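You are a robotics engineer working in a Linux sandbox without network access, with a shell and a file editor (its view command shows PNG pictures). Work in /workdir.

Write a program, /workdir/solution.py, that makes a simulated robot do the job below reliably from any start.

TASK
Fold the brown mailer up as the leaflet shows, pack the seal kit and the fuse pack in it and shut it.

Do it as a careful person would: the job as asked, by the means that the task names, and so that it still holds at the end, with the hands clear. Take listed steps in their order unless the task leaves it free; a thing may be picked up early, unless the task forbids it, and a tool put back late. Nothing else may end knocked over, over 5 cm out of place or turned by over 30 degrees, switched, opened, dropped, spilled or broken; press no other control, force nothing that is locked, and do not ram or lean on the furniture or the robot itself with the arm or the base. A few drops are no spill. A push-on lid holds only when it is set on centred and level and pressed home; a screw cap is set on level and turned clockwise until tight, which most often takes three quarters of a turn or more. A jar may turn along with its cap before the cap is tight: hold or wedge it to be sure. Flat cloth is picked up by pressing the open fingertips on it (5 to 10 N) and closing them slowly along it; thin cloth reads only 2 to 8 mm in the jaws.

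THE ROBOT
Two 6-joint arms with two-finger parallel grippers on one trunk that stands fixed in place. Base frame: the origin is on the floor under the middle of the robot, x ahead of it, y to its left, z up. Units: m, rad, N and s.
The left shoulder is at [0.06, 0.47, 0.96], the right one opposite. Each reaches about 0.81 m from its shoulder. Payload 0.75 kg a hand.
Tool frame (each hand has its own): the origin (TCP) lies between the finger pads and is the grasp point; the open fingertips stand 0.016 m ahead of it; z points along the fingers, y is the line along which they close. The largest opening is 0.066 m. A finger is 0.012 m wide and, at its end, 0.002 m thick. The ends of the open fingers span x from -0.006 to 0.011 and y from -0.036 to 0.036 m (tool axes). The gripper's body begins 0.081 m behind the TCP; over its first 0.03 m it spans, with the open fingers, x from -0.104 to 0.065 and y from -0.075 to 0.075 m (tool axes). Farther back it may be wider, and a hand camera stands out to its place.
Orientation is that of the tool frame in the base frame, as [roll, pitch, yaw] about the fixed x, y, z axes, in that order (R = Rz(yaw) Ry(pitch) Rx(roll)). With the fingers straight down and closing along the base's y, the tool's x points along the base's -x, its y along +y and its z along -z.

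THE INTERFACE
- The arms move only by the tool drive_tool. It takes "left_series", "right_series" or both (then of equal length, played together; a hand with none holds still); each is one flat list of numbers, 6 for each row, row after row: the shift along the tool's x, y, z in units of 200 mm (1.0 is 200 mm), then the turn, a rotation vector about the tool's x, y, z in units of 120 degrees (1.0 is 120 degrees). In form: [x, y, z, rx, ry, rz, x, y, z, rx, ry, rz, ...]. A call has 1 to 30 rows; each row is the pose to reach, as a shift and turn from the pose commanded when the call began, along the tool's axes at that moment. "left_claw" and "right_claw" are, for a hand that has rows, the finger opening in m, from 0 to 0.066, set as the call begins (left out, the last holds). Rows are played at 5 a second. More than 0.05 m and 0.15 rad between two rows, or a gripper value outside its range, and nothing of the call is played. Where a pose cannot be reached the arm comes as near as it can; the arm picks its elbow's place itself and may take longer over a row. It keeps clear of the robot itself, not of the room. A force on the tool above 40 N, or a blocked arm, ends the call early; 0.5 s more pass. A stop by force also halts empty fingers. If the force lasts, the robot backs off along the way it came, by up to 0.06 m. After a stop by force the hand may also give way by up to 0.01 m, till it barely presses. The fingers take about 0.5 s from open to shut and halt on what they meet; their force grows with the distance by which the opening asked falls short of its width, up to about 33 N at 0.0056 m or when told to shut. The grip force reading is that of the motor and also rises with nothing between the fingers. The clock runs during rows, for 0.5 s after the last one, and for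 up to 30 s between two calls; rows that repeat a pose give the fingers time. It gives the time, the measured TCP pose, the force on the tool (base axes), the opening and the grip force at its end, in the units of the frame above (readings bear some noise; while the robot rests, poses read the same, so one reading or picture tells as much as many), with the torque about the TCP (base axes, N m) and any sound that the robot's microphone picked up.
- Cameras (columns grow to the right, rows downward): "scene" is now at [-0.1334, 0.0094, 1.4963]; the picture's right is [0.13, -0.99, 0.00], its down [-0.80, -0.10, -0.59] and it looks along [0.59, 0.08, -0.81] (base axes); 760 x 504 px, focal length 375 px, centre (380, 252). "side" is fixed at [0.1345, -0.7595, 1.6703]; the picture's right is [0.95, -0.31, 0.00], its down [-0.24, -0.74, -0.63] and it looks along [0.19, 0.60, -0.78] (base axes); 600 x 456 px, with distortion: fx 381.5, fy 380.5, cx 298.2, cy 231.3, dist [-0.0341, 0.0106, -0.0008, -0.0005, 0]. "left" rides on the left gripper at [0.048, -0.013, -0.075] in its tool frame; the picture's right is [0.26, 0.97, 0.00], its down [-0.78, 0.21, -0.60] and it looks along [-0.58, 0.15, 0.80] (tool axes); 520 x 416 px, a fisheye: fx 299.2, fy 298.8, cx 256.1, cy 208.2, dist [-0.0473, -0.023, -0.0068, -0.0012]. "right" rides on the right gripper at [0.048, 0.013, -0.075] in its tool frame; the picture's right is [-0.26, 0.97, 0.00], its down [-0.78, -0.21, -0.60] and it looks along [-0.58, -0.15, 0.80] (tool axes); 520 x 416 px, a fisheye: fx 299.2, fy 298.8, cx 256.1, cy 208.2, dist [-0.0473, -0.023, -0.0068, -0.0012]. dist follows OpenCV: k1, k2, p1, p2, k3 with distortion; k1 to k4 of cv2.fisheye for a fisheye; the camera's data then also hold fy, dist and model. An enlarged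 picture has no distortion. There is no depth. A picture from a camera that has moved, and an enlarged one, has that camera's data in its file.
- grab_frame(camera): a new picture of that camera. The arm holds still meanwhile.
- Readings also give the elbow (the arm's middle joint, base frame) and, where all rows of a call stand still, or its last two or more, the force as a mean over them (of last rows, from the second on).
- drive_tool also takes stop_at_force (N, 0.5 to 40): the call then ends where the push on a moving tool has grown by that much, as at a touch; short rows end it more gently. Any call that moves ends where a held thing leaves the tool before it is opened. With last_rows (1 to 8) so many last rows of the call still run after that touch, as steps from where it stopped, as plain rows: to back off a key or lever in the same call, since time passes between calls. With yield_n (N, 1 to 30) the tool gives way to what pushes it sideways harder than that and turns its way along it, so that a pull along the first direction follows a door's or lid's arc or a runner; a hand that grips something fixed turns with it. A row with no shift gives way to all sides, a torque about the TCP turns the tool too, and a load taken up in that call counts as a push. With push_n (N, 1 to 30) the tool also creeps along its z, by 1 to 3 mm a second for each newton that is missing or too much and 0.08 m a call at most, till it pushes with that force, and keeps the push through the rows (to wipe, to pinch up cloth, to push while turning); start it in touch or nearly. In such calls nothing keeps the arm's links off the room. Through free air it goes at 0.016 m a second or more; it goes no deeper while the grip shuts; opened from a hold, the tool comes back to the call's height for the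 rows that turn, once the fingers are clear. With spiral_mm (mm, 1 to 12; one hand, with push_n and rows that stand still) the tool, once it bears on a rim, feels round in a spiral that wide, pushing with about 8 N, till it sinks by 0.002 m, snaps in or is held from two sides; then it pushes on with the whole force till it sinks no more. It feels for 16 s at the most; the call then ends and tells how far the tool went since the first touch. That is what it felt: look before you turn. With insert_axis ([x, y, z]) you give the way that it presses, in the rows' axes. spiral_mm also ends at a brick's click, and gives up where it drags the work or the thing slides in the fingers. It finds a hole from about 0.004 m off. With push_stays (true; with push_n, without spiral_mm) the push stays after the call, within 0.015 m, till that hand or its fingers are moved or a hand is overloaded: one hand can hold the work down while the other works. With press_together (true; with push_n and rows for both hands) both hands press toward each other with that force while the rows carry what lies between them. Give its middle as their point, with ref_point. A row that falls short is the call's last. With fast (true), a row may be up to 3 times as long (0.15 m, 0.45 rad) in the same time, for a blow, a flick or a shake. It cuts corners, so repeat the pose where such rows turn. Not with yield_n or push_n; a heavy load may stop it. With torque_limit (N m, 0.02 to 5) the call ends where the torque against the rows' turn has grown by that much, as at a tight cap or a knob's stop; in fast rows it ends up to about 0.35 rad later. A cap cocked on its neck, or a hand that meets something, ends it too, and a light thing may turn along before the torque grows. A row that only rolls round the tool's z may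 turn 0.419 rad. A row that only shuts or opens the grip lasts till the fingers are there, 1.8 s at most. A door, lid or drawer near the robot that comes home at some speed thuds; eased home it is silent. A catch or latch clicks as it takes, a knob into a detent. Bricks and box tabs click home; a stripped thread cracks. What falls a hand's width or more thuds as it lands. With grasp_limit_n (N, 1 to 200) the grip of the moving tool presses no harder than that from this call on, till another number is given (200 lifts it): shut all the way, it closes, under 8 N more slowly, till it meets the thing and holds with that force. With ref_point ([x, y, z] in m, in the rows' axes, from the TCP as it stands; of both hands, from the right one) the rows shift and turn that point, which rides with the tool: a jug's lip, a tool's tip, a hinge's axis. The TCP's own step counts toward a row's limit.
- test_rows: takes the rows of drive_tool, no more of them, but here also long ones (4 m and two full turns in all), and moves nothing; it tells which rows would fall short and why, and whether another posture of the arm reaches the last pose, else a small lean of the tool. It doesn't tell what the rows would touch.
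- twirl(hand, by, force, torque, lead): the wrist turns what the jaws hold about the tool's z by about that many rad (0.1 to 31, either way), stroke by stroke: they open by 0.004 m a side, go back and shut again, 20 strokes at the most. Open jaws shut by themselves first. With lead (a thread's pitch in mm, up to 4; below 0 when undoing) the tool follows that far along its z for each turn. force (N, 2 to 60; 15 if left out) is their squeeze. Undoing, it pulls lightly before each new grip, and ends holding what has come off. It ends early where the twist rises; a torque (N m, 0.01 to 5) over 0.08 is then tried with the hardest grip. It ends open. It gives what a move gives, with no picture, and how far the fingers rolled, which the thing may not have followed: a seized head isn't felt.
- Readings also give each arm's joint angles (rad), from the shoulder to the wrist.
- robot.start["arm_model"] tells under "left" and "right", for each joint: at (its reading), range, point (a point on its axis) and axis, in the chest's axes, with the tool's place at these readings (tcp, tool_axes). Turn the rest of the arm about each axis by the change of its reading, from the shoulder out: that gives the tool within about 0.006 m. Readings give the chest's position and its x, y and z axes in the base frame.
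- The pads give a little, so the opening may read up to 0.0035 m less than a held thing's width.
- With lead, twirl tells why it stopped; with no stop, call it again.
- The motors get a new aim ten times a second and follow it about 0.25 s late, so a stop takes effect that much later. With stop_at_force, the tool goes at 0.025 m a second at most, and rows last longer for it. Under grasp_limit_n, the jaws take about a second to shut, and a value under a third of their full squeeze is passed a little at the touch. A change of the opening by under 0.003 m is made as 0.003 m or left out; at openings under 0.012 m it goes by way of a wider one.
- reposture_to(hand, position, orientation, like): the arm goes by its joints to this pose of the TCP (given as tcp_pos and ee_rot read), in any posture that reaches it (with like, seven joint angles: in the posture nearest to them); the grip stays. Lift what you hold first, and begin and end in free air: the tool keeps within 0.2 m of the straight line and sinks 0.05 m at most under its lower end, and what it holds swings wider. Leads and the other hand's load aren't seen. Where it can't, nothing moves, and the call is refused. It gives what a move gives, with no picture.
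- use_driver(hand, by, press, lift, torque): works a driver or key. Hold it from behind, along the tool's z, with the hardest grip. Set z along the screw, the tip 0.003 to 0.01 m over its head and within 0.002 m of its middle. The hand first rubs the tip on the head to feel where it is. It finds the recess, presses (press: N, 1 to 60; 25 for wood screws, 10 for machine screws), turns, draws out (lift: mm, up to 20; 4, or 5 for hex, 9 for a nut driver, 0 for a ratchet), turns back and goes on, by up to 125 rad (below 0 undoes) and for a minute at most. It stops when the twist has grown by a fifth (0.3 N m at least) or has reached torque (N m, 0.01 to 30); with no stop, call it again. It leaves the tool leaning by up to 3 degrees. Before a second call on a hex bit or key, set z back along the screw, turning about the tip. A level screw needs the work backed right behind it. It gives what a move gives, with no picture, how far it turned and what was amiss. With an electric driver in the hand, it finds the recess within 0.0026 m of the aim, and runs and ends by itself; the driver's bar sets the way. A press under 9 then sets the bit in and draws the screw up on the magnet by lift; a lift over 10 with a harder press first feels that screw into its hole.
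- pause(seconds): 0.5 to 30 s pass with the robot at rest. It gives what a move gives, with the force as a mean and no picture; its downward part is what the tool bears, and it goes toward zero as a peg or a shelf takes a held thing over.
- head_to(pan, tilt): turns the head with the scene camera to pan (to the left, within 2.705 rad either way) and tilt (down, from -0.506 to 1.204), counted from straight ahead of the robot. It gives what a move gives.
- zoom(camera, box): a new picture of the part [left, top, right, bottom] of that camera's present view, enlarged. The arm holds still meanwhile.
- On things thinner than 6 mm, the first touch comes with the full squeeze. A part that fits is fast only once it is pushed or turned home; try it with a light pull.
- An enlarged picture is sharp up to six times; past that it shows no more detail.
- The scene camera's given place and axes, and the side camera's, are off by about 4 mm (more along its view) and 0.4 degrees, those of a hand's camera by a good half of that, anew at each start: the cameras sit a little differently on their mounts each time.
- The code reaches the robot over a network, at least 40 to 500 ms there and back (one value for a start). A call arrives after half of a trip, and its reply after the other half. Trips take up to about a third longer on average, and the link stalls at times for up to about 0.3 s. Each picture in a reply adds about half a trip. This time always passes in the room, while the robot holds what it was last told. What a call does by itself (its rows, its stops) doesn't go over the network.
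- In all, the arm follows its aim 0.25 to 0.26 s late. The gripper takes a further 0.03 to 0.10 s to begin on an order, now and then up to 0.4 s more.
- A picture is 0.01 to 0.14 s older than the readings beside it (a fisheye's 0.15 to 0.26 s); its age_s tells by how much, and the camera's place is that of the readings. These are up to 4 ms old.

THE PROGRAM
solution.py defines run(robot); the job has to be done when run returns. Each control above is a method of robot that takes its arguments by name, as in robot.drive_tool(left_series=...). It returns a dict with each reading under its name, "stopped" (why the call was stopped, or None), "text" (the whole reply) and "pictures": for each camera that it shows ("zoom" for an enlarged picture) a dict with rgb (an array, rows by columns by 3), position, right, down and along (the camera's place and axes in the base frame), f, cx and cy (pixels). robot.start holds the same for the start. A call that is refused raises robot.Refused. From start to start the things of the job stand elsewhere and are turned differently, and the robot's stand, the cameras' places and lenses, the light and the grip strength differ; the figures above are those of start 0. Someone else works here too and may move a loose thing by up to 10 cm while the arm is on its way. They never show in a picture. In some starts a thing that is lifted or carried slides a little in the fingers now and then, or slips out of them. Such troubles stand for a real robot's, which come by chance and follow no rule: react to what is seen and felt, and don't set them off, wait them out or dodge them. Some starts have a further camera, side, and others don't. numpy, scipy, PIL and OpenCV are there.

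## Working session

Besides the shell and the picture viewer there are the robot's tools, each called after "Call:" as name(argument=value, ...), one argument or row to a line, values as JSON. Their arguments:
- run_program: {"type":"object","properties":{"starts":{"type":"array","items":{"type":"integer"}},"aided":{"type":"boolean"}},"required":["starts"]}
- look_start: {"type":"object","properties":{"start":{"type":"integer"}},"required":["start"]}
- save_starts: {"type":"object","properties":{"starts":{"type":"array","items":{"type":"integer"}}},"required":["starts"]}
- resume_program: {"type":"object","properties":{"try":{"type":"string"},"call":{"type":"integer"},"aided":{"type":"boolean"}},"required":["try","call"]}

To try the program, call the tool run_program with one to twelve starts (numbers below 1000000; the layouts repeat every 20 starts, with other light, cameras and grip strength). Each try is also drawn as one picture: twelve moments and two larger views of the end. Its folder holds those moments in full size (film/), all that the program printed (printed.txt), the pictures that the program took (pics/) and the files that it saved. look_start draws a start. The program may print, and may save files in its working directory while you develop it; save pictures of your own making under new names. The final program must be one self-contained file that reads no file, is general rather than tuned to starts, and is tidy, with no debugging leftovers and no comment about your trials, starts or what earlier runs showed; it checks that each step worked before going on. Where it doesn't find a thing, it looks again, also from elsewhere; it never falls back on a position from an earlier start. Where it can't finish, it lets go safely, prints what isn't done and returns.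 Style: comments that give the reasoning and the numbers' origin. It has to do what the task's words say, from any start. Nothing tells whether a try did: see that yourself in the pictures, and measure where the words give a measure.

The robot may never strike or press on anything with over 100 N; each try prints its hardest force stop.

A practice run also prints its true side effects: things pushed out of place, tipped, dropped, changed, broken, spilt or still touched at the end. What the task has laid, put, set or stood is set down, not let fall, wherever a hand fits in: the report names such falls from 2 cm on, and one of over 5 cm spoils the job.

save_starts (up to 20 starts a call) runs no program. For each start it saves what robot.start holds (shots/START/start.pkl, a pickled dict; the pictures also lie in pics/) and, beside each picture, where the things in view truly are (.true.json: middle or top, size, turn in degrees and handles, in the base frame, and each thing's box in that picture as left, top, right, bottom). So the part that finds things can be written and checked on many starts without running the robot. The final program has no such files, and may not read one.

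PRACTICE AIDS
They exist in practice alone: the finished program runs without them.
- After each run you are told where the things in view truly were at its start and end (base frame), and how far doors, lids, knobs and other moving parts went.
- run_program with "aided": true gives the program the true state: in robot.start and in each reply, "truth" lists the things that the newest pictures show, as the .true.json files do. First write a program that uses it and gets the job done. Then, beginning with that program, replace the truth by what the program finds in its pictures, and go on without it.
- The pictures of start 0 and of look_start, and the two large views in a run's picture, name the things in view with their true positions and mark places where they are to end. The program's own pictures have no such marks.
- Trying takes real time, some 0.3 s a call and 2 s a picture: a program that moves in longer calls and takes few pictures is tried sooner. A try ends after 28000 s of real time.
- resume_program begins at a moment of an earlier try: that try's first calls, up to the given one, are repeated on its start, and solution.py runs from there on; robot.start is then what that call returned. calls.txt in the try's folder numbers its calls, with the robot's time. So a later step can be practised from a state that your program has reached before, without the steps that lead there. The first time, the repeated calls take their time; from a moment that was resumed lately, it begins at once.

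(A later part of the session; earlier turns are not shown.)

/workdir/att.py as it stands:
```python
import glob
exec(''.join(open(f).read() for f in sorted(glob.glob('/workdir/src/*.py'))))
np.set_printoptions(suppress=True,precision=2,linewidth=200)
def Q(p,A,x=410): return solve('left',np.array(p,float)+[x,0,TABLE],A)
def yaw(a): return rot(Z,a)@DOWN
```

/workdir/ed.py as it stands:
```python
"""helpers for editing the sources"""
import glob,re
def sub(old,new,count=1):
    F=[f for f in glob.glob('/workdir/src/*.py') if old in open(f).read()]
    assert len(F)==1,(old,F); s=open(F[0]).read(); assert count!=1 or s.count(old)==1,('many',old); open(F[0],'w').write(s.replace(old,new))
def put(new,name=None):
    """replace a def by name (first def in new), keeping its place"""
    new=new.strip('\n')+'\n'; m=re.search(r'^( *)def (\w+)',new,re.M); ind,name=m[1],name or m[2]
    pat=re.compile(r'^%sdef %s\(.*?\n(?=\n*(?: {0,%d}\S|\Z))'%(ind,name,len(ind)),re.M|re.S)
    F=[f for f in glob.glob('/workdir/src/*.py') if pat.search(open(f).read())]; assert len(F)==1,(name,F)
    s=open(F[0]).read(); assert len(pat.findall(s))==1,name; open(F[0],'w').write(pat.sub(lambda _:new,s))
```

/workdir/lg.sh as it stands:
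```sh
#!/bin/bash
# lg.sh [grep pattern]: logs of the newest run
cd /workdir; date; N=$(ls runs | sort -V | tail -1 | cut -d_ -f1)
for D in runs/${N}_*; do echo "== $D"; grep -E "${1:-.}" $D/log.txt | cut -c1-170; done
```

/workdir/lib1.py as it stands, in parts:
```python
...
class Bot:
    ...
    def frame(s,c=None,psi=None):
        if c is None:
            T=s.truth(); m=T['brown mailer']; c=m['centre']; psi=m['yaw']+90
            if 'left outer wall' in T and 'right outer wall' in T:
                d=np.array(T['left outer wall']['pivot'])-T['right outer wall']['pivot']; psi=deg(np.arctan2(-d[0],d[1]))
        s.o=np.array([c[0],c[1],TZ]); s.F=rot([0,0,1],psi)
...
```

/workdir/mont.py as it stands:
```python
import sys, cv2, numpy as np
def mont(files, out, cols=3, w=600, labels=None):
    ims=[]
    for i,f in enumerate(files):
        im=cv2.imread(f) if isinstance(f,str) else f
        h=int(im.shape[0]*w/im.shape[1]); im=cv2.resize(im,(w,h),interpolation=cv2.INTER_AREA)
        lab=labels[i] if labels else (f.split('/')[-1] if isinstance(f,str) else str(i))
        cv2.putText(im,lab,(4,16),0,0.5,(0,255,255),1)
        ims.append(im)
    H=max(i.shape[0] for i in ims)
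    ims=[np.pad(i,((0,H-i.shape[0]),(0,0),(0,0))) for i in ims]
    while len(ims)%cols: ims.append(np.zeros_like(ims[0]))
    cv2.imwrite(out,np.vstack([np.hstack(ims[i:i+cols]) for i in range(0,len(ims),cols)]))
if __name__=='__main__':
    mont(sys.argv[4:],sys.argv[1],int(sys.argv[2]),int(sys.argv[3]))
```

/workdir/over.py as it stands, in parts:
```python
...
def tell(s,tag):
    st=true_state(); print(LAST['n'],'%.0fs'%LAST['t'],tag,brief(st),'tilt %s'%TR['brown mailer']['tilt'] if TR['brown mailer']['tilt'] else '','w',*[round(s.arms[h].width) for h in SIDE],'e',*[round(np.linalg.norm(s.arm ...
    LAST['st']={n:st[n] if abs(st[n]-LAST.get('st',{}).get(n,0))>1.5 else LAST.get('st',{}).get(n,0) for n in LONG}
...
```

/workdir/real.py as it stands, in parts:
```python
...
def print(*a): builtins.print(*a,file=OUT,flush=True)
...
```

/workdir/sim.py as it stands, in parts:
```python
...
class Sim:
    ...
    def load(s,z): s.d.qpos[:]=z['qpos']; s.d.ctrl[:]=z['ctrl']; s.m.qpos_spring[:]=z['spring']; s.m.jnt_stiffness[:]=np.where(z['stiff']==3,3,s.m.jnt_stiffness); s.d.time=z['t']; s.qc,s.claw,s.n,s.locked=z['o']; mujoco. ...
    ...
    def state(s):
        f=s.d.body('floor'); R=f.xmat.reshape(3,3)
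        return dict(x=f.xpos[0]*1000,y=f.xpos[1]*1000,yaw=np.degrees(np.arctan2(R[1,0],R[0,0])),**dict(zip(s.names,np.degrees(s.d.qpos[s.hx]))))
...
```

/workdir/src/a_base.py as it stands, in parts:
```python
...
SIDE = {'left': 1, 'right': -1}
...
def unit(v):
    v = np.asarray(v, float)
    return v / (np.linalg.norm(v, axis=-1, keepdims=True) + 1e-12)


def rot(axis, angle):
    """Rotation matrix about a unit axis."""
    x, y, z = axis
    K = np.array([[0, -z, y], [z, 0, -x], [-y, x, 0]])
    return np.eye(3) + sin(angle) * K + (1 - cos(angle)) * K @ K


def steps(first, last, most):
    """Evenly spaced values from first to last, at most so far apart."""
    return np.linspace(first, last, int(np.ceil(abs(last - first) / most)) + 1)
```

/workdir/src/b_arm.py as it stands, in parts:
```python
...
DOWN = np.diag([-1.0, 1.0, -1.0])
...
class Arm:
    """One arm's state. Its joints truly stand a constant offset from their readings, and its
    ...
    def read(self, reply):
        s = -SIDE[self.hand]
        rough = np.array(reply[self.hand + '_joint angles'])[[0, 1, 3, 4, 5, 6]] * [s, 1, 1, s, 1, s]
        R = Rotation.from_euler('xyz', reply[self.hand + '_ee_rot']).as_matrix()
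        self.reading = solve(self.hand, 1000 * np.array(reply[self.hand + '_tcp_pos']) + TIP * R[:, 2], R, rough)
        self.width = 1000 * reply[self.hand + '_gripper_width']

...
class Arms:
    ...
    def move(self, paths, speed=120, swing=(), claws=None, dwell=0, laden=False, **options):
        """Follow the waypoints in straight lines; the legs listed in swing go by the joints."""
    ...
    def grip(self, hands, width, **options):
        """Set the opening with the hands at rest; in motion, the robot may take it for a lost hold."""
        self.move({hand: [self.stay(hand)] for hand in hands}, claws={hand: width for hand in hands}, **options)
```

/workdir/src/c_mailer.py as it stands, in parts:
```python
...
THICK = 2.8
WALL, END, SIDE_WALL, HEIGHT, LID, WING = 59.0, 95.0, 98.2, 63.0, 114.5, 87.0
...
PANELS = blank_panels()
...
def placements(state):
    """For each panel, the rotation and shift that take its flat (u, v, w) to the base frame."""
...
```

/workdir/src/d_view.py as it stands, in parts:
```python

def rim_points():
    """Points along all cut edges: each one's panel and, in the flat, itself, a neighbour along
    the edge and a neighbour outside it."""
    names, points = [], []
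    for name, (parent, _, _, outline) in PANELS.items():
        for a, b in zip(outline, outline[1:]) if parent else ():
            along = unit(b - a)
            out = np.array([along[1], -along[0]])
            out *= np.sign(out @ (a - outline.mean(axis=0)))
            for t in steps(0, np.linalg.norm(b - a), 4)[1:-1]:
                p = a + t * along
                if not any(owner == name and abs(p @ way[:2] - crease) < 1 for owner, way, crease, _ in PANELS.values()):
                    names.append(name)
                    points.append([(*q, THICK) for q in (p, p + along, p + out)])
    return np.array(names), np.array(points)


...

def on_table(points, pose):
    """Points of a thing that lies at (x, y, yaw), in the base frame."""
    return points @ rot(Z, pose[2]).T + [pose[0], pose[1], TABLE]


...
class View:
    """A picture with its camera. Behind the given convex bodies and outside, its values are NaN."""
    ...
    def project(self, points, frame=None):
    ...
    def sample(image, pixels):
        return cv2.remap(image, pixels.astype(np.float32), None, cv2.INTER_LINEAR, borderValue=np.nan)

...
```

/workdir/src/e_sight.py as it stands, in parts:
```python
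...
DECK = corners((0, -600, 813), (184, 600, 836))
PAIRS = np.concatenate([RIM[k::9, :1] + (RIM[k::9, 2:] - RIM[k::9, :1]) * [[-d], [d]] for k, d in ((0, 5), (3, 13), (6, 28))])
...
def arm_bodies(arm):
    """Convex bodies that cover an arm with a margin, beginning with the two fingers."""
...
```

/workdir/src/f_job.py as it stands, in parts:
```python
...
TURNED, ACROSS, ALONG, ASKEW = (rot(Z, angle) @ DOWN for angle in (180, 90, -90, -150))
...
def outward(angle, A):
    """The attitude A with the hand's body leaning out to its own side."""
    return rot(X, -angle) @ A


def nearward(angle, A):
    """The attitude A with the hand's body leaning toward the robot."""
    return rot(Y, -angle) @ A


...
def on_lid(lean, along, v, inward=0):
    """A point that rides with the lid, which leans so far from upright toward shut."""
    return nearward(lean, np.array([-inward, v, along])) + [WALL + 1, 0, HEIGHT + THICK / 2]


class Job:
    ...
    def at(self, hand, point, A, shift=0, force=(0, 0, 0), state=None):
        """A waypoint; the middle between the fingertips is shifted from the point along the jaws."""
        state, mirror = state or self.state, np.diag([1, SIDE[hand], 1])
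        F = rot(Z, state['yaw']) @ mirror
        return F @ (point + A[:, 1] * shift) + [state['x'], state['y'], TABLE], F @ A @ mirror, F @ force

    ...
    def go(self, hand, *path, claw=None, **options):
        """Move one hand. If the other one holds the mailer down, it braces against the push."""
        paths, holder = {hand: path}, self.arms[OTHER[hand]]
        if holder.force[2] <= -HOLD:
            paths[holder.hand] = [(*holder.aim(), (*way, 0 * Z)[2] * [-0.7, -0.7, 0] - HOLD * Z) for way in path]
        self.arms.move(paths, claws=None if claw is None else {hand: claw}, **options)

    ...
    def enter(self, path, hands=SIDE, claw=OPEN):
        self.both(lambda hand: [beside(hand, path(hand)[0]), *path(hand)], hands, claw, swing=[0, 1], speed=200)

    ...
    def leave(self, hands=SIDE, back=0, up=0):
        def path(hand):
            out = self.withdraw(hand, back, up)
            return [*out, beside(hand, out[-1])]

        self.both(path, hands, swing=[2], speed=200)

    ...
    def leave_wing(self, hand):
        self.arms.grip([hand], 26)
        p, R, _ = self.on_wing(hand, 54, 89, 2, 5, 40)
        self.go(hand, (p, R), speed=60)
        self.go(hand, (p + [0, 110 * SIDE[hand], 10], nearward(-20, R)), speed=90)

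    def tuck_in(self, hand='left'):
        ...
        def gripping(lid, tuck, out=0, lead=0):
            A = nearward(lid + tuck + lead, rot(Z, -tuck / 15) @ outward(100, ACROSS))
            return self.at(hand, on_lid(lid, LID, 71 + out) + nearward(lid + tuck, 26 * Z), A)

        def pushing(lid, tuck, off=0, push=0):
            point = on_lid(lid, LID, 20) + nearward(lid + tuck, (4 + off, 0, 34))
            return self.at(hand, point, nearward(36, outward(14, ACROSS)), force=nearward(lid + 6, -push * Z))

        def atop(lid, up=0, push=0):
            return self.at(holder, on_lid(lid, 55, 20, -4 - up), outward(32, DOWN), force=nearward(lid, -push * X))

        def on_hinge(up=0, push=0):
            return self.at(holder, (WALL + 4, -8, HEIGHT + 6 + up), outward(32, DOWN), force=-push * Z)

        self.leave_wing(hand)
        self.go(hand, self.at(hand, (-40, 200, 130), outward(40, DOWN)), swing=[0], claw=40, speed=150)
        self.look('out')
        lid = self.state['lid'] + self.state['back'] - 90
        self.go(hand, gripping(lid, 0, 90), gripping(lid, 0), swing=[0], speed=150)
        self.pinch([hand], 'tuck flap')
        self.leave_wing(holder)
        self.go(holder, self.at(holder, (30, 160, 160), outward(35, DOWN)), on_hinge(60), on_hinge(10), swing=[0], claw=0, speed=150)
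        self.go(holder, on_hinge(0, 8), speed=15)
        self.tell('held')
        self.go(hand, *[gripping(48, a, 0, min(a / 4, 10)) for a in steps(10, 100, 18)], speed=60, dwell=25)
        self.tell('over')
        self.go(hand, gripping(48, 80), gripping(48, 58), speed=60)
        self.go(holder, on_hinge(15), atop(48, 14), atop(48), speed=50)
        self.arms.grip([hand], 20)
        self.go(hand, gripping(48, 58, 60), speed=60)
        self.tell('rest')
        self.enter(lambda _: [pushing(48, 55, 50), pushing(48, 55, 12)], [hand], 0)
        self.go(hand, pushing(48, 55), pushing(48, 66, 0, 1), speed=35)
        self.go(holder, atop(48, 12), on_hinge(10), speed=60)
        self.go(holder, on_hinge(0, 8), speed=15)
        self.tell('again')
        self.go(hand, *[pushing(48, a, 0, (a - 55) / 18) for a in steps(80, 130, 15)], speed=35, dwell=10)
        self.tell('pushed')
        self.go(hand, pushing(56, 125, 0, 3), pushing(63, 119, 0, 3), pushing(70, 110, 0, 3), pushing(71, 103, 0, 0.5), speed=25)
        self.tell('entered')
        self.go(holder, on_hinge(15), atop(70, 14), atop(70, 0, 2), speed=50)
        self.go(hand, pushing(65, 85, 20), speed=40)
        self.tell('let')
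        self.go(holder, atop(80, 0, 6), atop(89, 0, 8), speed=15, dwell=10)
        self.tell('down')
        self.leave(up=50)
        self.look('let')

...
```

Call:
resume_program(
  try="073_start3",
  call=248,
  aided=true,
)

```text
start 3: the program ran to its end; ended at 706 s after 41 calls; force stops 0; side effects: none; picture: runs/075_start3/film.png
truly, at the start (base frame, m): brown mailer middle [0.366, 0.125, 0.741], turned -60.0 degrees; seal kit middle [0.358, 0.451, 0.749], turned 67.0 degrees; brown mailer inside top [0.369, 0.127, 0.743], turned -60.0 degrees; fuse pack middle [0.369, -0.286, 0.749], turned -44.0 degrees; brown mailer left outer wall middle [0.302, 0.238, 0.741], turned to -0.0 degrees (shut 90.0, open 0.0); brown mailer left back ear middle [0.384, 0.275, 0.741], turned to 0.0 degrees (shut 90.0, open 0.0); brown mailer left wall top middle [0.285, 0.269, 0.741], turned to 0.0 degrees (shut 90.0, open 0.0); brown mailer left inner wall middle [0.268, 0.299, 0.741], turned to 0.0 degrees (shut 90.0, open 0.0); brown mailer right front ear middle [0.348, -0.024, 0.741], turned to -0.0 degrees (shut 90.0, open 0.0); brown mailer left front ear middle [0.229, 0.187, 0.741], turned to -0.0 degrees (shut 90.0, open 0.0); brown mailer back wall middle [0.445, 0.17, 0.741], turned to -0.0 degrees (shut 90.0, open 0.0); brown mailer front wall middle [0.287, 0.081, 0.741], turned to 0.0 degrees (shut 90.0, open 0.0); brown mailer left lid wing middle [0.468, 0.31, 0.741], turned to 0.0 degrees (shut 90.0, open 0.0); brown mailer right outer wall middle [0.43, 0.012, 0.741], turned to -0.0 degrees (shut 90.0, open 0.0); brown mailer lid middle [0.522, 0.214, 0.741], turned to -0.0 degrees (shut 90.0, open 0.0); brown mailer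 right wall top middle [0.447, -0.018, 0.741], turned to 0.0 degrees (shut 90.0, open 0.0)
truly, at the end (base frame, m): brown mailer middle [0.3, -0.103, 0.741], turned -91.0 degrees; seal kit middle [0.3, -0.094, 0.752], turned 86.0 degrees; brown mailer inside top [0.304, -0.104, 0.743], turned -91.0 degrees; fuse pack middle [0.302, -0.096, 0.771], turned -93.0 degrees; brown mailer right lid wing middle [0.324, -0.205, 0.854], turned to 51.9 degrees (shut 90.0, open 0.0); brown mailer right wall top middle [0.298, -0.199, 0.805], turned to 84.7 degrees (shut 90.0, open 0.0); brown mailer right outer wall middle [0.298, -0.202, 0.773], turned to 89.6 degrees (shut 90.0, open 0.0); brown mailer right inner wall middle [0.298, -0.195, 0.774], turned to 94.7 degrees (shut 90.0, open 0.0); brown mailer lid middle [0.343, -0.104, 0.859], turned to 18.5 degrees (shut 90.0, open 0.0); brown mailer tuck flap middle [0.298, -0.103, 0.915], turned to 69.9 degrees (shut 90.0, open 0.0); brown mailer back wall middle [0.36, -0.104, 0.773], turned to 88.9 degrees (shut 90.0, open 0.0); brown mailer front wall middle [0.241, -0.102, 0.773], turned to 89.5 degrees (shut 90.0, open 0.0); brown mailer left lid wing middle [0.324, -0.007, 0.854], turned to 64.1 degrees (shut 90.0, open 0.0); brown mailer left wall top middle [0.302, -0.008, 0.805], turned to 84.9 degrees (shut 90.0, open 0.0); brown mailer left inner wall middle [0.301, -0.012, 0.774], turned to 94.5 degrees (shut 90.0, open 0.0); brown mailer left outer wall middle [0.302, -0.005, 0.773], turned to 89.6 degrees (shut 90.0, open 0.0)
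truly, parts that move: brown mailer left outer wall turns from 90 (shut) to 0 (open) degrees: -0 at the start, -0 to 89.6 on the way, 89.6 at the end; brown mailer left back ear turns from 90 (shut) to 0 (open) degrees: 0 at the start, 0 to 0 on the way, 0 at the end; brown mailer left wall top turns from 90 (shut) to 0 (open) degrees: 0 at the start, 0 to 84.9 on the way, 84.9 at the end; brown mailer left inner wall turns from 90 (shut) to 0 (open) degrees: 0 at the start, 0 to 99 on the way, 94.5 at the end; brown mailer right front ear turns from 90 (shut) to 0 (open) degrees: -0 at the start, -0 to -0 on the way, -0 at the end; brown mailer left front ear turns from 90 (shut) to 0 (open) degrees: -0 at the start, -0 to -0 on the way, -0 at the end; brown mailer back wall turns from 90 (shut) to 0 (open) degrees: -0 at the start, -0 to 91.2 on the way, 88.9 at the end; brown mailer front wall turns from 90 (shut) to 0 (open) degrees: 0 at the start, 0 to 89.5 on the way, 89.5 at the end
```

```bash
cd /workdir && ./lg.sh
```

```text
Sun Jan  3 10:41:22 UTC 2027
== runs/075_start3
255 609s in 415 -3 -0.3 | front=90 back=90 lid=52 lfe=90 lbe=90 lw=88 lo=90 lt=80 li=99 rfe=90 rbe=90 rw=89 ro=90 rt=80 ri=99  w 2 2 e 4 4
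260 618s out 408 -1 4.4 | rw=90  w 41 2 e 4 3
267 634s held 408 -1 4.5 | rw=88  w 2 0 e 3 11
269 645s over 408 -1 4.5 | tuck=98  w 3 0 e 6 11
273 654s rest 407 -2 4.4 | lid=47 tuck=56  w 20 0 e 1 2
278 668s again 407 -2 4.4 | tuck=65  w 0 0 e 1 8
279 673s pushed 407 -2 4.4 | lid=32 tuck=124 lw=86 rw=86  w 0 0 e 5 8
280 676s entered 407 -2 4.4 | tuck=70  w 0 0 e 3 8
282 681s let 363 -7 -5.0 | lid=27 tuck=66 rw=84  w 0 0 e 2 6
283 686s down 354 -7 -6.5 | lw=84  w 0 0 e 6 11
285 689s let 353 -7 -7.3 | lid=14 tuck=61 lw=51 rw=52  w 0 0 e 3 2
289 706s shut 300 -103 -1.2 | lid=18 tuck=70 lw=64 lt=85 li=94 rt=85 ri=95  w 0 0 e 2 2
```

```bash
cd /workdir && cat > tmp/e.py <<'EOF'
from ed import *
sub("(4 + off, 0, 34))","(4 + off, 0, 36))")
sub("nearward(36, outward(14, ACROSS))","nearward(36, outward(14, rot(Z, 45) @ DOWN))")
sub("steps(80, 130, 15)]","steps(80, 119, 15)]")
sub("pushing(56, 125, 0, 3), pushing(63, 119, 0, 3), pushing(70, 110, 0, 3), pushing(71, 103, 0, 0.5)","pushing(56, 118, 0, 3), pushing(63, 117, 0, 3), pushing(69, 111, 0, 3), pushing(70, 103, 0, 0.5)")
sub("force=nearward(lid + 6, -push * Z))","force=nearward(lid - 8, -push * Z))")
EOF
PYTHONPATH=. python tmp/e.py;  python loc.py 6 pack:fuse-pack fold_wings tuck_in finger=0.55 2>&1 | cut -c1-150 | tail -7; python real.py stay=073_start3:248 "j.fold_wings(); j.tuck_in(); j.press_lid()"
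```

```text
28 505s again 413 -3 -0.6 | tuck=69  w 0 0 e 1 14
29 509s pushed 415 -4 -1.5 | back=89 lid=51 tuck=116  w 0 0 e 7 17
30 512s entered 415 -4 -1.5 | tuck=102  w 0 0 e 4 17
32 517s let 426 -10 -9.4 | back=91 lid=60 tuck=52  w 0 0 e 2 13
33 521s down 426 -10 -9.7 | back=88 lid=75 tuck=24  w 0 0 e 14 20
34 525s let 426 -10 -9.1 | lid=68 tuck=55  w 0 0 e 0 0
real 9s
```

```bash
cd /workdir && cat > tmp/e.py <<'EOF'
from ed import *
s=open('src/f_job.py').read(); i=s.index("        self.go(hand, *[gripping(48, a"); j=s.index("        self.tell('down')\n        self.leave(up=50)")
s=s[:i]+'''        self.go(hand, *[gripping(46, a, 0, min(a / 4, 10)) for a in steps(10, 102, 18)], speed=60, dwell=25)
        self.tell('over')
        self.go(hand, gripping(44, 80), gripping(43, 58), speed=60)
        self.go(holder, on_hinge(15), atop(43, 14), atop(43), speed=50)
        self.arms.grip([hand], 20)
        self.go(hand, gripping(43, 58, 60), speed=60)
        self.tell('rest')
        self.enter(lambda _: [pushing(43, 55, 50), pushing(43, 55, 8)], [hand], 0)
        together((43, 58, 0, 1), (45, 72, 1, 3), (47, 86, 2, 4), (49, 100, 2.6, 4), (51, 112, 3, 4), (53, 122, 3.4, 4), dwell=10)
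        self.tell('pushed')
        together((59, 121, 3, 4), (65, 117, 3, 4), (70, 111, 3, 4), (71, 102, 0, 3))
        self.tell('entered')
        self.go(hand, pushing(65, 85, 20), speed=40)
        self.tell('let')
        self.go(holder, atop(80, 0, 6), atop(89, 0, 8), speed=15, dwell=10)
'''+s[j:]
open('src/f_job.py','w').write(s)
sub("""        self.leave_wing(hand)
        self.go(hand, self.at(hand, (-40""","""        def together(*stages, dwell=0):
            self.arms.move({hand: [pushing(lid - 2, tuck, 0, push) for lid, tuck, push, _ in stages],
                            holder: [atop(lid, 0, press) for lid, _, _, press in stages]}, speed=25, dwell=dwell)

        self.leave_wing(hand)
        self.go(hand, self.at(hand, (-40""")
sub("on_lid(lid, 55, 20, -4 - up)","on_lid(lid, 48, 10, -4 - up)")
sub("on_lid(lid, LID, 20)","on_lid(lid, LID, 5)")
sub("force=nearward(lid - 8, -push * Z))","force=nearward(lid + 15, -push * Z))")
EOF
PYTHONPATH=. python tmp/e.py; for f in 0.5 0.9; do python loc.py 6 pack:fuse-pack fold_wings tuck_in finger=$f 2>&1 | cut -c1-150 | tail -7 & done; wait; python real.py stay=073_start3:248 "j.fold_wings(); j.tuck_in(); j.press_lid()"
```

```text
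24 493s rest 414 -2 -0.3 | lid=41 tuck=57  w 20 0 e 0 0
26 505s pushed 417 -4 -0.9 | back=87 lid=60 tuck=110  w 0 0 e 7 2
27 508s entered 418 -4 -0.9 | lid=75 tuck=92  w 0 0 e 3 3
28 510s let 418 -4 -0.9 |   w 0 0 e 0 3
29 514s down 418 -4 -0.9 | back=90 lid=90 tuck=88  w 0 0 e 0 3
30 518s let 418 -4 -0.9 |   w 0 0 e 0 0
real 8s
24 493s rest 411 -3 -1.5 | lid=41 tuck=57  w 20 0 e 0 0
26 505s pushed 417 -6 -2.3 | back=83 lid=65 tuck=102  w 0 0 e 7 0
27 508s entered 418 -6 -2.3 | lid=80 tuck=87  w 0 0 e 0 1
28 510s let 418 -5 -2.3 |   w 0 0 e 0 1
29 514s down 418 -5 -2.3 | back=86 lid=94 tuck=84  w 0 0 e 0 4
30 518s let 418 -5 -2.3 |   w 0 0 e 0 0
real 10s
```

```bash
cd /workdir && cat > tmp/e.py <<'EOF'
from ed import *
sub("together((43, 58, 0, 1), (45, 72, 1, 3), (47, 86, 2, 4), (49, 100, 2.6, 4), (51, 112, 3, 4), (53, 122, 3.4, 4), dwell=10)","together((43, 58, 0, 1), (44, 72, 1, 1.5), (45, 86, 2, 2), (46, 100, 2.6, 2.5), (47, 112, 3, 3), (48, 125, 3.4, 3.5), dwell=10)")
sub("together((59, 121, 3, 4), (65, 117, 3, 4), (70, 111, 3, 4), (71, 102, 0, 3))","together((56, 124, 3, 4), (63, 119, 3, 4), (69, 111, 3, 4), (70, 102, 0, 3))")
sub("force=nearward(lid + 15, -push * Z))","force=nearward(78, -push * Z))")
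EOF
PYTHONPATH=. python tmp/e.py; for f in 0.5 0.9; do python loc.py 6 pack:fuse-pack fold_wings tuck_in finger=$f 2>&1 | cut -c1-150 | grep -E 'pushed|entered|down|Err|Fail' & done; wait; python real.py stay=073_start3:248 "j.fold_wings(); j.tuck_in(); j.press_lid()"
```

```text
26 505s pushed 416 -6 -1.7 | back=84 lid=57 tuck=111  w 0 0 e 7 2
27 508s entered 416 -6 -1.7 | lid=78 tuck=89  w 0 0 e 3 1
29 514s down 416 -6 -1.7 | back=87 lid=93 tuck=85  w 0 0 e 0 4
26 505s pushed 418 -5 -1.2 | back=86 lid=54 tuck=114  w 0 0 e 6 3
27 508s entered 418 -5 -1.2 | lid=74 tuck=92  w 0 0 e 3 3
29 514s down 418 -5 -1.2 | back=90 lid=90 tuck=88  w 0 0 e 0 3
```

Call:
resume_program(
  try="073_start3",
  call=248,
  aided=true,
)

```text
start 3: the program ran to its end; ended at 693 s after 36 calls; force stops 0; side effects: none; picture: runs/076_start3/film.png
truly, at the start (base frame, m): brown mailer middle [0.366, 0.125, 0.741], turned -60.0 degrees; seal kit middle [0.358, 0.451, 0.749], turned 67.0 degrees; brown mailer inside top [0.369, 0.127, 0.743], turned -60.0 degrees; fuse pack middle [0.369, -0.286, 0.749], turned -44.0 degrees; brown mailer left outer wall middle [0.302, 0.238, 0.741], turned to -0.0 degrees (shut 90.0, open 0.0); brown mailer left back ear middle [0.384, 0.275, 0.741], turned to 0.0 degrees (shut 90.0, open 0.0); brown mailer left wall top middle [0.285, 0.269, 0.741], turned to 0.0 degrees (shut 90.0, open 0.0); brown mailer left inner wall middle [0.268, 0.299, 0.741], turned to 0.0 degrees (shut 90.0, open 0.0); brown mailer right front ear middle [0.348, -0.024, 0.741], turned to -0.0 degrees (shut 90.0, open 0.0); brown mailer left front ear middle [0.229, 0.187, 0.741], turned to -0.0 degrees (shut 90.0, open 0.0); brown mailer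 back wall middle [0.445, 0.17, 0.741], turned to -0.0 degrees (shut 90.0, open 0.0); brown mailer front wall middle [0.287, 0.081, 0.741], turned to 0.0 degrees (shut 90.0, open 0.0); brown mailer left lid wing middle [0.468, 0.31, 0.741], turned to 0.0 degrees (shut 90.0, open 0.0); brown mailer right outer wall middle [0.43, 0.012, 0.741], turned to -0.0 degrees (shut 90.0, open 0.0); brown mailer lid middle [0.522, 0.214, 0.741], turned to -0.0 degrees (shut 90.0, open 0.0); brown mailer right wall top middle [0.447, -0.018, 0.741], turned to 0.0 degrees (shut 90.0, open 0.0)
truly, at the end (base frame, m): brown mailer middle [0.404, -0.001, 0.741], turned -85.0 degrees; seal kit middle [0.401, -0.001, 0.752], turned 94.0 degrees; brown mailer inside top [0.408, -0.001, 0.743], turned -85.0 degrees; fuse pack middle [0.403, -0.003, 0.771], turned -85.0 degrees; brown mailer left wall top middle [0.397, 0.094, 0.805], turned to 80.3 degrees (shut 90.0, open 0.0); brown mailer right wall top middle [0.412, -0.096, 0.805], turned to 79.9 degrees (shut 90.0, open 0.0); brown mailer left outer wall middle [0.397, 0.097, 0.773], turned to 89.6 degrees (shut 90.0, open 0.0); brown mailer right outer wall middle [0.412, -0.099, 0.773], turned to 89.6 degrees (shut 90.0, open 0.0); brown mailer left inner wall middle [0.397, 0.09, 0.775], turned to 98.9 degrees (shut 90.0, open 0.0); brown mailer left lid wing middle [0.398, 0.086, 0.779], turned to 89.0 degrees (shut 90.0, open 0.0); brown mailer right inner wall middle [0.412, -0.092, 0.775], turned to 99.3 degrees (shut 90.0, open 0.0); brown mailer right lid wing middle [0.412, -0.088, 0.779], turned to 89.0 degrees (shut 90.0, open 0.0); brown mailer lid middle [0.405, -0.001, 0.802], turned to 91.1 degrees (shut 90.0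, open 0.0); brown mailer front wall middle [0.345, -0.006, 0.773], turned to 89.2 degrees (shut 90.0, open 0.0); brown mailer tuck flap middle [0.348, -0.005, 0.772], turned to 88.5 degrees (shut 90.0, open 0.0); brown mailer back wall middle [0.463, 0.004, 0.773], turned to 91.2 degrees (shut 90.0, open 0.0)
truly, parts that move: brown mailer left outer wall turns from 90 (shut) to 0 (open) degrees: -0 at the start, -0 to 89.6 on the way, 89.6 at the end; brown mailer left back ear turns from 90 (shut) to 0 (open) degrees: 0 at the start, 0 to 0 on the way, 0 at the end; brown mailer left wall top turns from 90 (shut) to 0 (open) degrees: 0 at the start, 0 to 80.3 on the way, 80.3 at the end; brown mailer left inner wall turns from 90 (shut) to 0 (open) degrees: 0 at the start, 0 to 99 on the way, 98.9 at the end; brown mailer right front ear turns from 90 (shut) to 0 (open) degrees: -0 at the start, -0 to -0 on the way, -0 at the end; brown mailer left front ear turns from 90 (shut) to 0 (open) degrees: -0 at the start, -0 to -0 on the way, -0 at the end; brown mailer back wall turns from 90 (shut) to 0 (open) degrees: -0 at the start, -0 to 91.2 on the way, 91.2 at the end; brown mailer front wall turns from 90 (shut) to 0 (open) degrees: 0 at the start, 0 to 89.5 on the way, 89.2 at the end
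```

```bash
cd /workdir && ./lg.sh
```

```text
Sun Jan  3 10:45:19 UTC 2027
== runs/076_start3
255 609s in 414 -3 0.0 | front=90 back=90 lid=52 lfe=90 lbe=90 lw=88 lo=90 lt=80 li=99 rfe=90 rbe=90 rw=88 ro=90 rt=80 ri=99  w 2 2 e 4 5
260 617s out 406 0 4.5 | rw=90  w 41 2 e 4 4
267 633s held 405 -1 5.3 | rw=88  w 2 0 e 4 10
269 644s over 406 0 4.7 | tuck=98  w 3 0 e 9 11
273 654s rest 404 -1 4.5 | lid=43 tuck=56  w 20 0 e 1 3
275 666s pushed 404 -1 4.5 | lid=49 tuck=125  w 0 0 e 7 2
276 669s entered 404 -1 4.5 | lid=62 tuck=105  w 0 0 e 3 7
277 671s let 404 -1 4.5 |   w 0 0 e 3 6
278 675s down 404 -1 4.5 | lid=91 tuck=88  w 0 0 e 3 7
280 678s let 404 -1 4.5 |   w 0 0 e 2 2
284 692s shut 404 -1 4.5 |   w 0 0 e 2 2
```

```bash
cd /workdir && cat > tmp/e.py <<'EOF'
from ed import *
sub("together((56, 124, 3, 4), (63, 119, 3, 4), (69, 111, 3, 4), (70, 102, 0, 3))","together((56, 124, 3, 5), (63, 120, 3, 6.5), (70, 112, 2.5, 7), (72, 106, 1, 7), dwell=3)")
EOF
PYTHONPATH=. python tmp/e.py; cp -r src bak/src_076; cat tmp/sh.py; python tmp/sh.py runs/073_start9 3 660 7 8 10 11 12 13
```

```text
import sys,pickle; sys.path.insert(0,'/workdir')
from mont import mont
S=pickle.load(open(sys.argv[1]+'/shots.pkl','rb')); print([(i,s['tag']) for i,s in enumerate(S)])
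I=[int(a) for a in sys.argv[4:]] or range(len(S))
mont([S[i]['pic']['rgb'][:,:,::-1].copy() for i in I],'tmp/a.png',int(sys.argv[2]),int(sys.argv[3]),['%d %s'%(i,S[i]['tag']) for i in I])
[(0, 'cal'), (1, 'wide seal kit'), (2, 'near seal kit'), (3, 'wide fuse pack'), (4, 'near fuse pack'), (5, 'clear'), (6, 'slid'), (7, 'up'), (8, 'back'), (9, 'up'), (10, 'front'), (11, 'ears'), (12, 'free'), (13, 'locked'), (14, 'ears'), (15, 'free'), (16, 'locked'), (17, 'wide seal kit'), (18, 'near seal kit'), (19, 'packed'), (20, 'wide fuse pack'), (21, 'near fuse pack'), (22, 'failed')]
```

View /workdir/tmp/a.png

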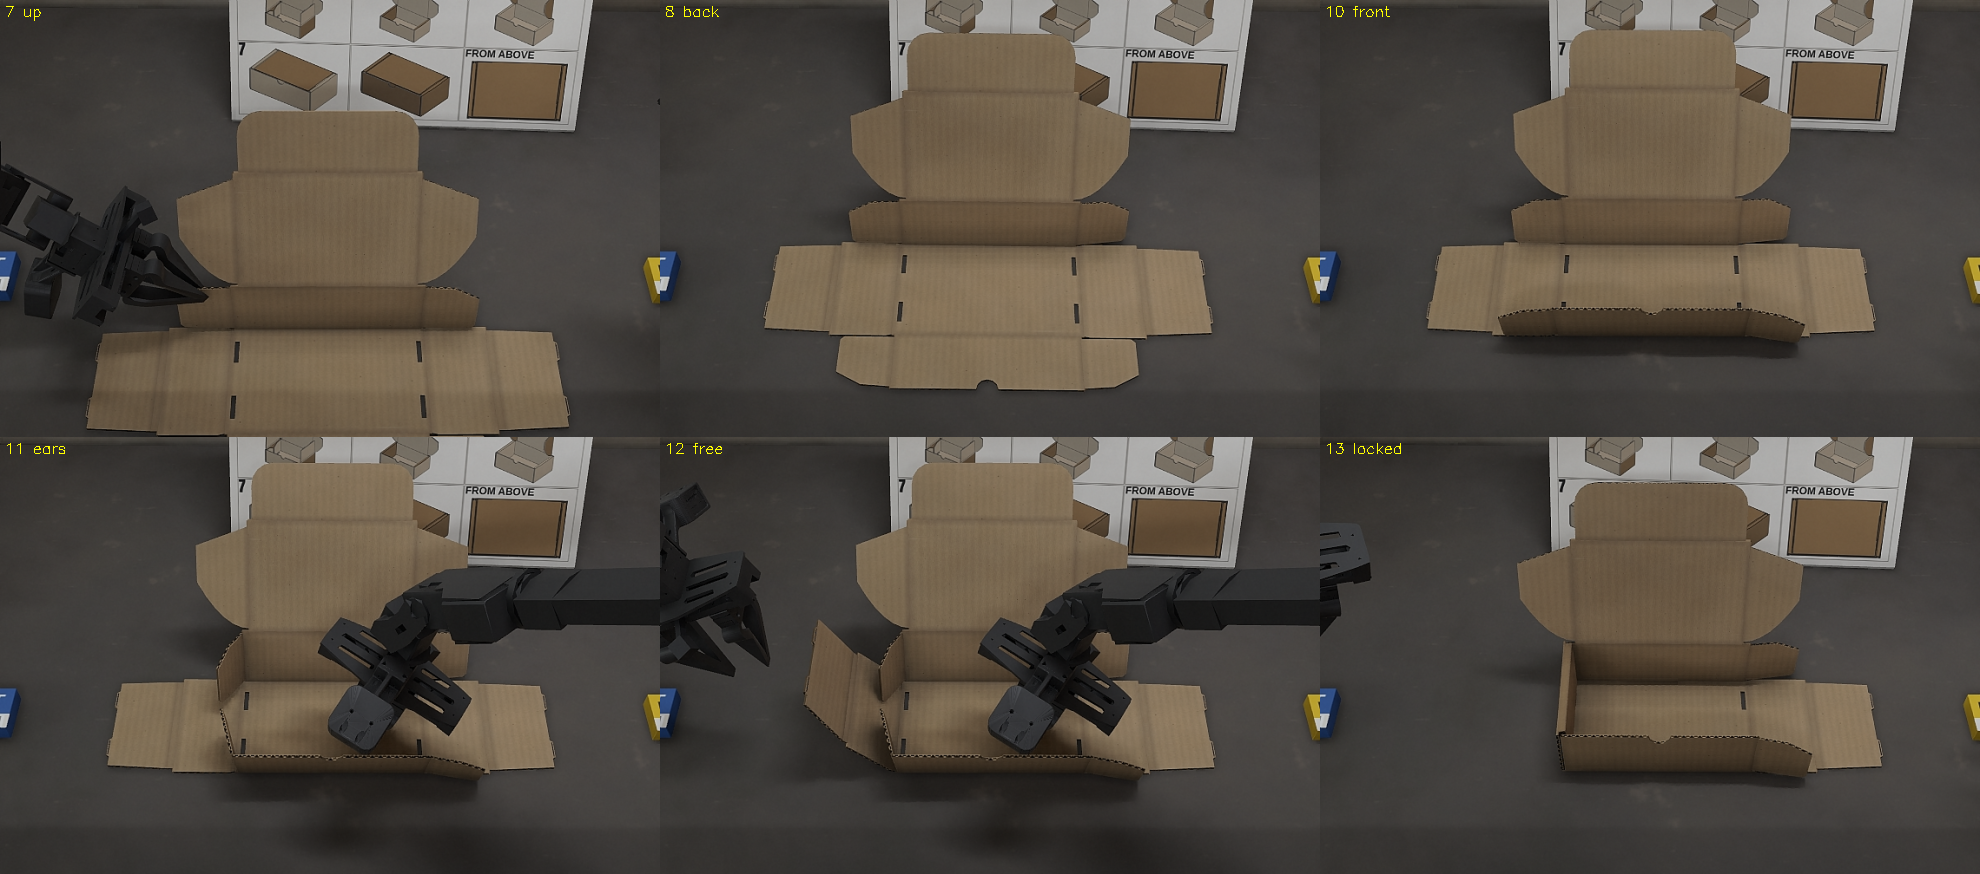

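```bash
cd /workdir && ls runs/*/shots.pkl | xargs ls -s | awk '$1>1500' | tr '\n' ' '; python - <<'EOF'
from att import *
import pickle,json
for s in range(20):
    S=pickle.load(open(f'shots/{s}/start.pkl','rb')); v=View(S['pictures']['scene'])
    T=json.load(open(glob.glob(f'shots/{s}/pics/*scene.true.json')[0])); T=T if isinstance(T,list) else T.get('things',T)
    m=[t for t in T if t['name']=='brown mailer'][0]; pose=(m['centre'][0]*1000,m['centre'][1]*1000,m['yaw']+90)
    px=v.project(on_table(PAIRS,pose)); rgb=S['pictures']['scene']['rgb'].astype(np.float32)
    ok=on_table(PAIRS,pose)[:,:,0].min(1)>250
    c=v.sample(rgb,px)[ok]; w=v.sample(v.warmth,px)[ok]
    print(s,np.nanmedian(c,0).round().astype(int).tolist(),np.nanmedian(w,0),end=' | ' if s%2==0 else '\n')
EOF
```

```text
11240 runs/056_start18/shots.pkl 28100 runs/056_start4/shots.pkl 16860 runs/056_start8/shots.pkl  4500 runs/064_start8/shots.pkl  4500 runs/065_start8/shots.pkl  4500 runs/066_start8/shots.pkl  4500 runs/070_start8/shots.pkl  4500 runs/072_start8/shots.pkl 26976 runs/073_start11/shots.pkl  6744 runs/073_start18/shots.pkl 29224 runs/073_start3/shots.pkl 25852 runs/073_start9/shots.pkl  2252 runs/074_start3/shots.pkl  3376 runs/075_start3/shots.pkl  3376 runs/076_start3/shots.pkl 0 [[205, 171, 124], [131, 113, 93]] [0.24 0.19] | 1 [[196, 165, 121], [107, 99, 87]] [0.23 0.11]
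2 [[253, 217, 158], [153, 135, 114]] [0.22 0.16] | 3 [[243, 209, 152], [143, 127, 106]] [0.22 0.15]
4 [[201, 183, 150], [112, 112, 108]] [0.14 0.01] | 5 [[198, 174, 135], [115, 110, 97]] [0.19 0.1 ]
6 [[250, 208, 158], [143, 126, 111]] [0.22 0.13] | 7 [[182, 148, 103], [100, 88, 74]] [0.27 0.17]
8 [[144, 115, 81], [77, 69, 58]] [0.26 0.12] | 9 [[136, 118, 93], [76, 72, 69]] [0.18 0.04]
10 [[147, 126, 89], [76, 70, 61]] [0.24 0.12] | 11 [[233, 212, 166], [137, 132, 121]] [0.16 0.07]
12 [[209, 177, 137], [120, 110, 100]] [0.21 0.11] | 13 [[214, 187, 142], [127, 116, 102]] [0.19 0.11]
14 [[182, 160, 121], [99, 95, 86]] [0.19 0.1 ] | 15 [[220, 186, 136], [126, 116, 99]] [0.23 0.14]
16 [[196, 165, 126], [111, 102, 92]] [0.21 0.11] | 17 [[223, 190, 144], [130, 119, 106]] [0.21 0.11]
18 [[231, 200, 151], [135, 124, 109]] [0.21 0.12] | 19 [[207, 176, 135], [119, 108, 97]] [0.2  0.12]
```

```bash
cd /workdir && python - <<'EOF'
import pickle
from mont import mont
A=pickle.load(open('runs/073_start3/shots.pkl','rb')); B=pickle.load(open('runs/076_start3/shots.pkl','rb')); C=pickle.load(open('runs/073_start11/shots.pkl','rb')); D=pickle.load(open('runs/075_start3/shots.pkl','rb'))
S=[C[15],A[16],A[22],B[0],B[1],D[1]]
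mont([s['pic']['rgb'][:,:,::-1].copy() for s in S],'tmp/a.png',3,560,[s['tag'] for s in S]); print(S[0]['pic']['rgb'].shape)
EOF
```

```text
(504, 760, 3)
```

View /workdir/tmp/a.png

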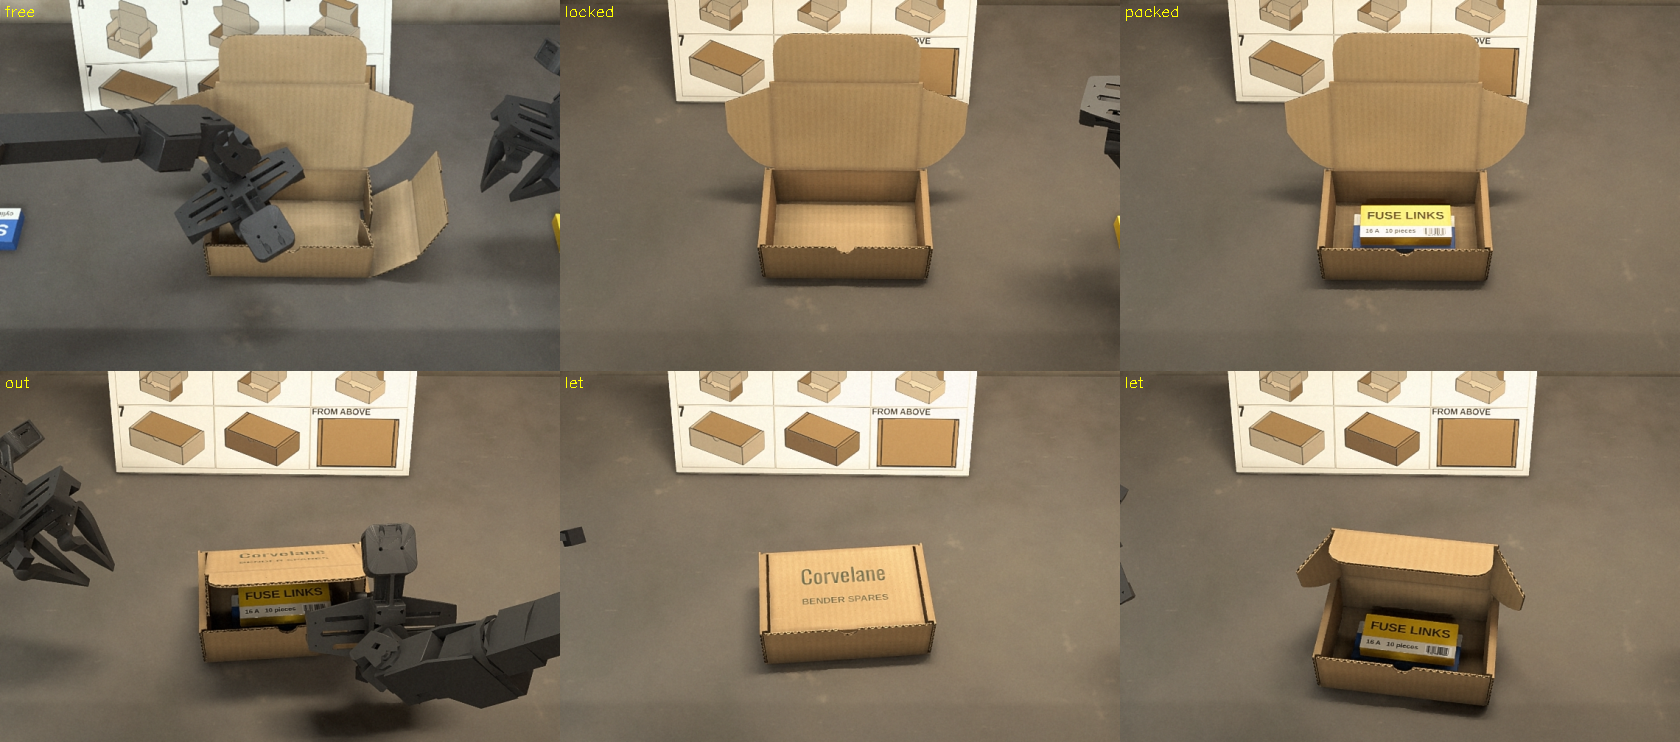

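```bash
cd /workdir && cat > tmp/e.py <<'EOF'
from ed import *
s=open('src/c_mailer.py').read(); i=s.index('\n\n\n\ndef rim_points'); j=s.index('def on_table')
s=s[:i]+'''


def edge_points():
    """Points along the panels' edges. For each: its panel's number, whether it is on that panel's
    crease and, in the flat, itself, a neighbour along the edge and a neighbour outside it."""
    rows = []
    for number, (name, (parent, _, _, outline)) in enumerate(PANELS.items()):
        for i in range(len(outline)) if parent else ():
            a, b = outline[i - 1], outline[i]
            along = unit(b - a)
            out = np.array([along[1], -along[0]])
            out *= np.sign(out @ (a - outline.mean(axis=0)))
            for t in steps(0, np.linalg.norm(b - a), 4)[1:-1]:
                p = a + t * along
                if not any(owner == name and abs(p @ way[:2] - crease) < 1 for owner, way, crease, _ in PANELS.values()):
                    rows.append((number, i == 0, [(*q, THICK) for q in (p, p + along, p + out)]))
    return map(np.array, zip(*rows))


def panel_map():
    """The number of the panel at each mm of the flat blank, with the floor's middle at [300, 300]."""
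    numbers = np.full((600, 600), 255, np.uint8)
    for number, (*_, outline) in enumerate(PANELS.values()):
        cv2.fillPoly(numbers, [(outline[:, ::-1] + 300).round().astype(np.int32)], number)
    return numbers


EDGE_PANEL, ON_CREASE, EDGES = edge_points()
RIM, PANEL_MAP = EDGES[~ON_CREASE], panel_map()


def edges_from(eye, state):
    """The edge points of the faces that are turned to an eye, and which of them it can see."""
    R, t = map(np.array, zip(*placements(state).values()))
    eyes = (eye - t)[:, None] @ R
    flat = EDGES - (eyes[EDGE_PANEL, :, 2:] < 0) * THICK * Z
    points = flat @ R[EDGE_PANEL].transpose(0, 2, 1) + t[EDGE_PANEL, None]
    rays = (points[:, 0] - eye) @ R
    share = (THICK / 2 - eyes[..., 2]) / rays[..., 2]
    u, v = np.clip(eyes[..., :2] + rays[..., :2] * share[..., None] + 300.5, 0, 599).astype(int).transpose(2, 0, 1)
    covered = ((PANEL_MAP[u, v] == np.arange(len(R))[:, None]) & (share < 0.997)).any(axis=0)
    unfolded = np.array([abs(state.get(name, 0)) < 15 for name in PANELS])
    return points, ~covered & ~(ON_CREASE & unfolded[EDGE_PANEL])


'''+s[j:]
open('src/c_mailer.py','w').write(s)
EOF
PYTHONPATH=. python tmp/e.py; cat > tmp/v.py <<'EOF'
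import sys; sys.path.insert(0,'/workdir')
from att import *
import pickle,time
from mont import mont
def load(pats):
    out=[]
    for p in pats:
        for f in sorted(glob.glob('/workdir/runs/%s/shots.pkl'%p)):
            for i,s in enumerate(pickle.load(open(f,'rb'))): s['id']='%s:%d %s'%(f.split('/')[-2].replace('start',''),i,s['tag']); out.append(s)
    return out
def arms_of(s):
    A={}
    for h in SIDE: a=Arm.__new__(Arm); a.__dict__.update(s['arms'][h]); A[h]=a
    return A
def view_of(s,hidden=()): return View(s['pic'],[DECK,*[b for a in arms_of(s).values() for b in arm_bodies(a)],*hidden],s['twist'])
def draw(s,v,st):
    im=s['pic']['rgb'][:,:,::-1].copy(); im[np.isnan(v.grey)]//=2; P,vis=edges_from(v.frame[0],st)
    for p in v.project(P[vis,0]): cv2.circle(im,tuple((p*16).round().astype(int).tolist()),14,(0,0,255),-1,cv2.LINE_AA,4)
    return im
if __name__=='__main__':
    S=load(['073_start9','076_start3']); S=[S[i] for i in(12,13,-3,-2)]; I=[]
    for s in S:
        v=view_of(s); g=np.log(v.grey+20); gx,gy=cv2.Sobel(g,-1,1,0)/8,cv2.Sobel(g,-1,0,1)/8
        t=time.time(); [edges_from(v.frame[0],s['state']) for _ in range(100)]; print((time.time()-t)*10,'ms',len(EDGES))
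        I+=[draw(s,v,s['state'])[:,130:680],cv2.cvtColor(np.clip(np.nan_to_num(np.hypot(gx,gy))/0.05*255,0,255).astype(np.uint8),cv2.COLOR_GRAY2BGR)[:,130:680]]
    mont([i.copy() for i in I],'tmp/a.png',4,480,['']*8)
EOF
python tmp/v.py
```

```text
Traceback (most recent call last):
  File "/workdir/tmp/e.py", line 2, in <module>
    s=open('src/c_mailer.py').read(); i=s.index('\n\n\n\ndef rim_points'); j=s.index('def on_table')
                                        ~~~~~~~^^^^^^^^^^^^^^^^^^^^^^^^^^
ValueError: substring not found
Traceback (most recent call last):
  File "/workdir/tmp/v.py", line 24, in <module>
    t=time.time(); [edges_from(v.frame[0],s['state']) for _ in range(100)]; print((time.time()-t)*10,'ms',len(EDGES))
                    ^^^^^^^^^^
NameError: name 'edges_from' is not defined
```

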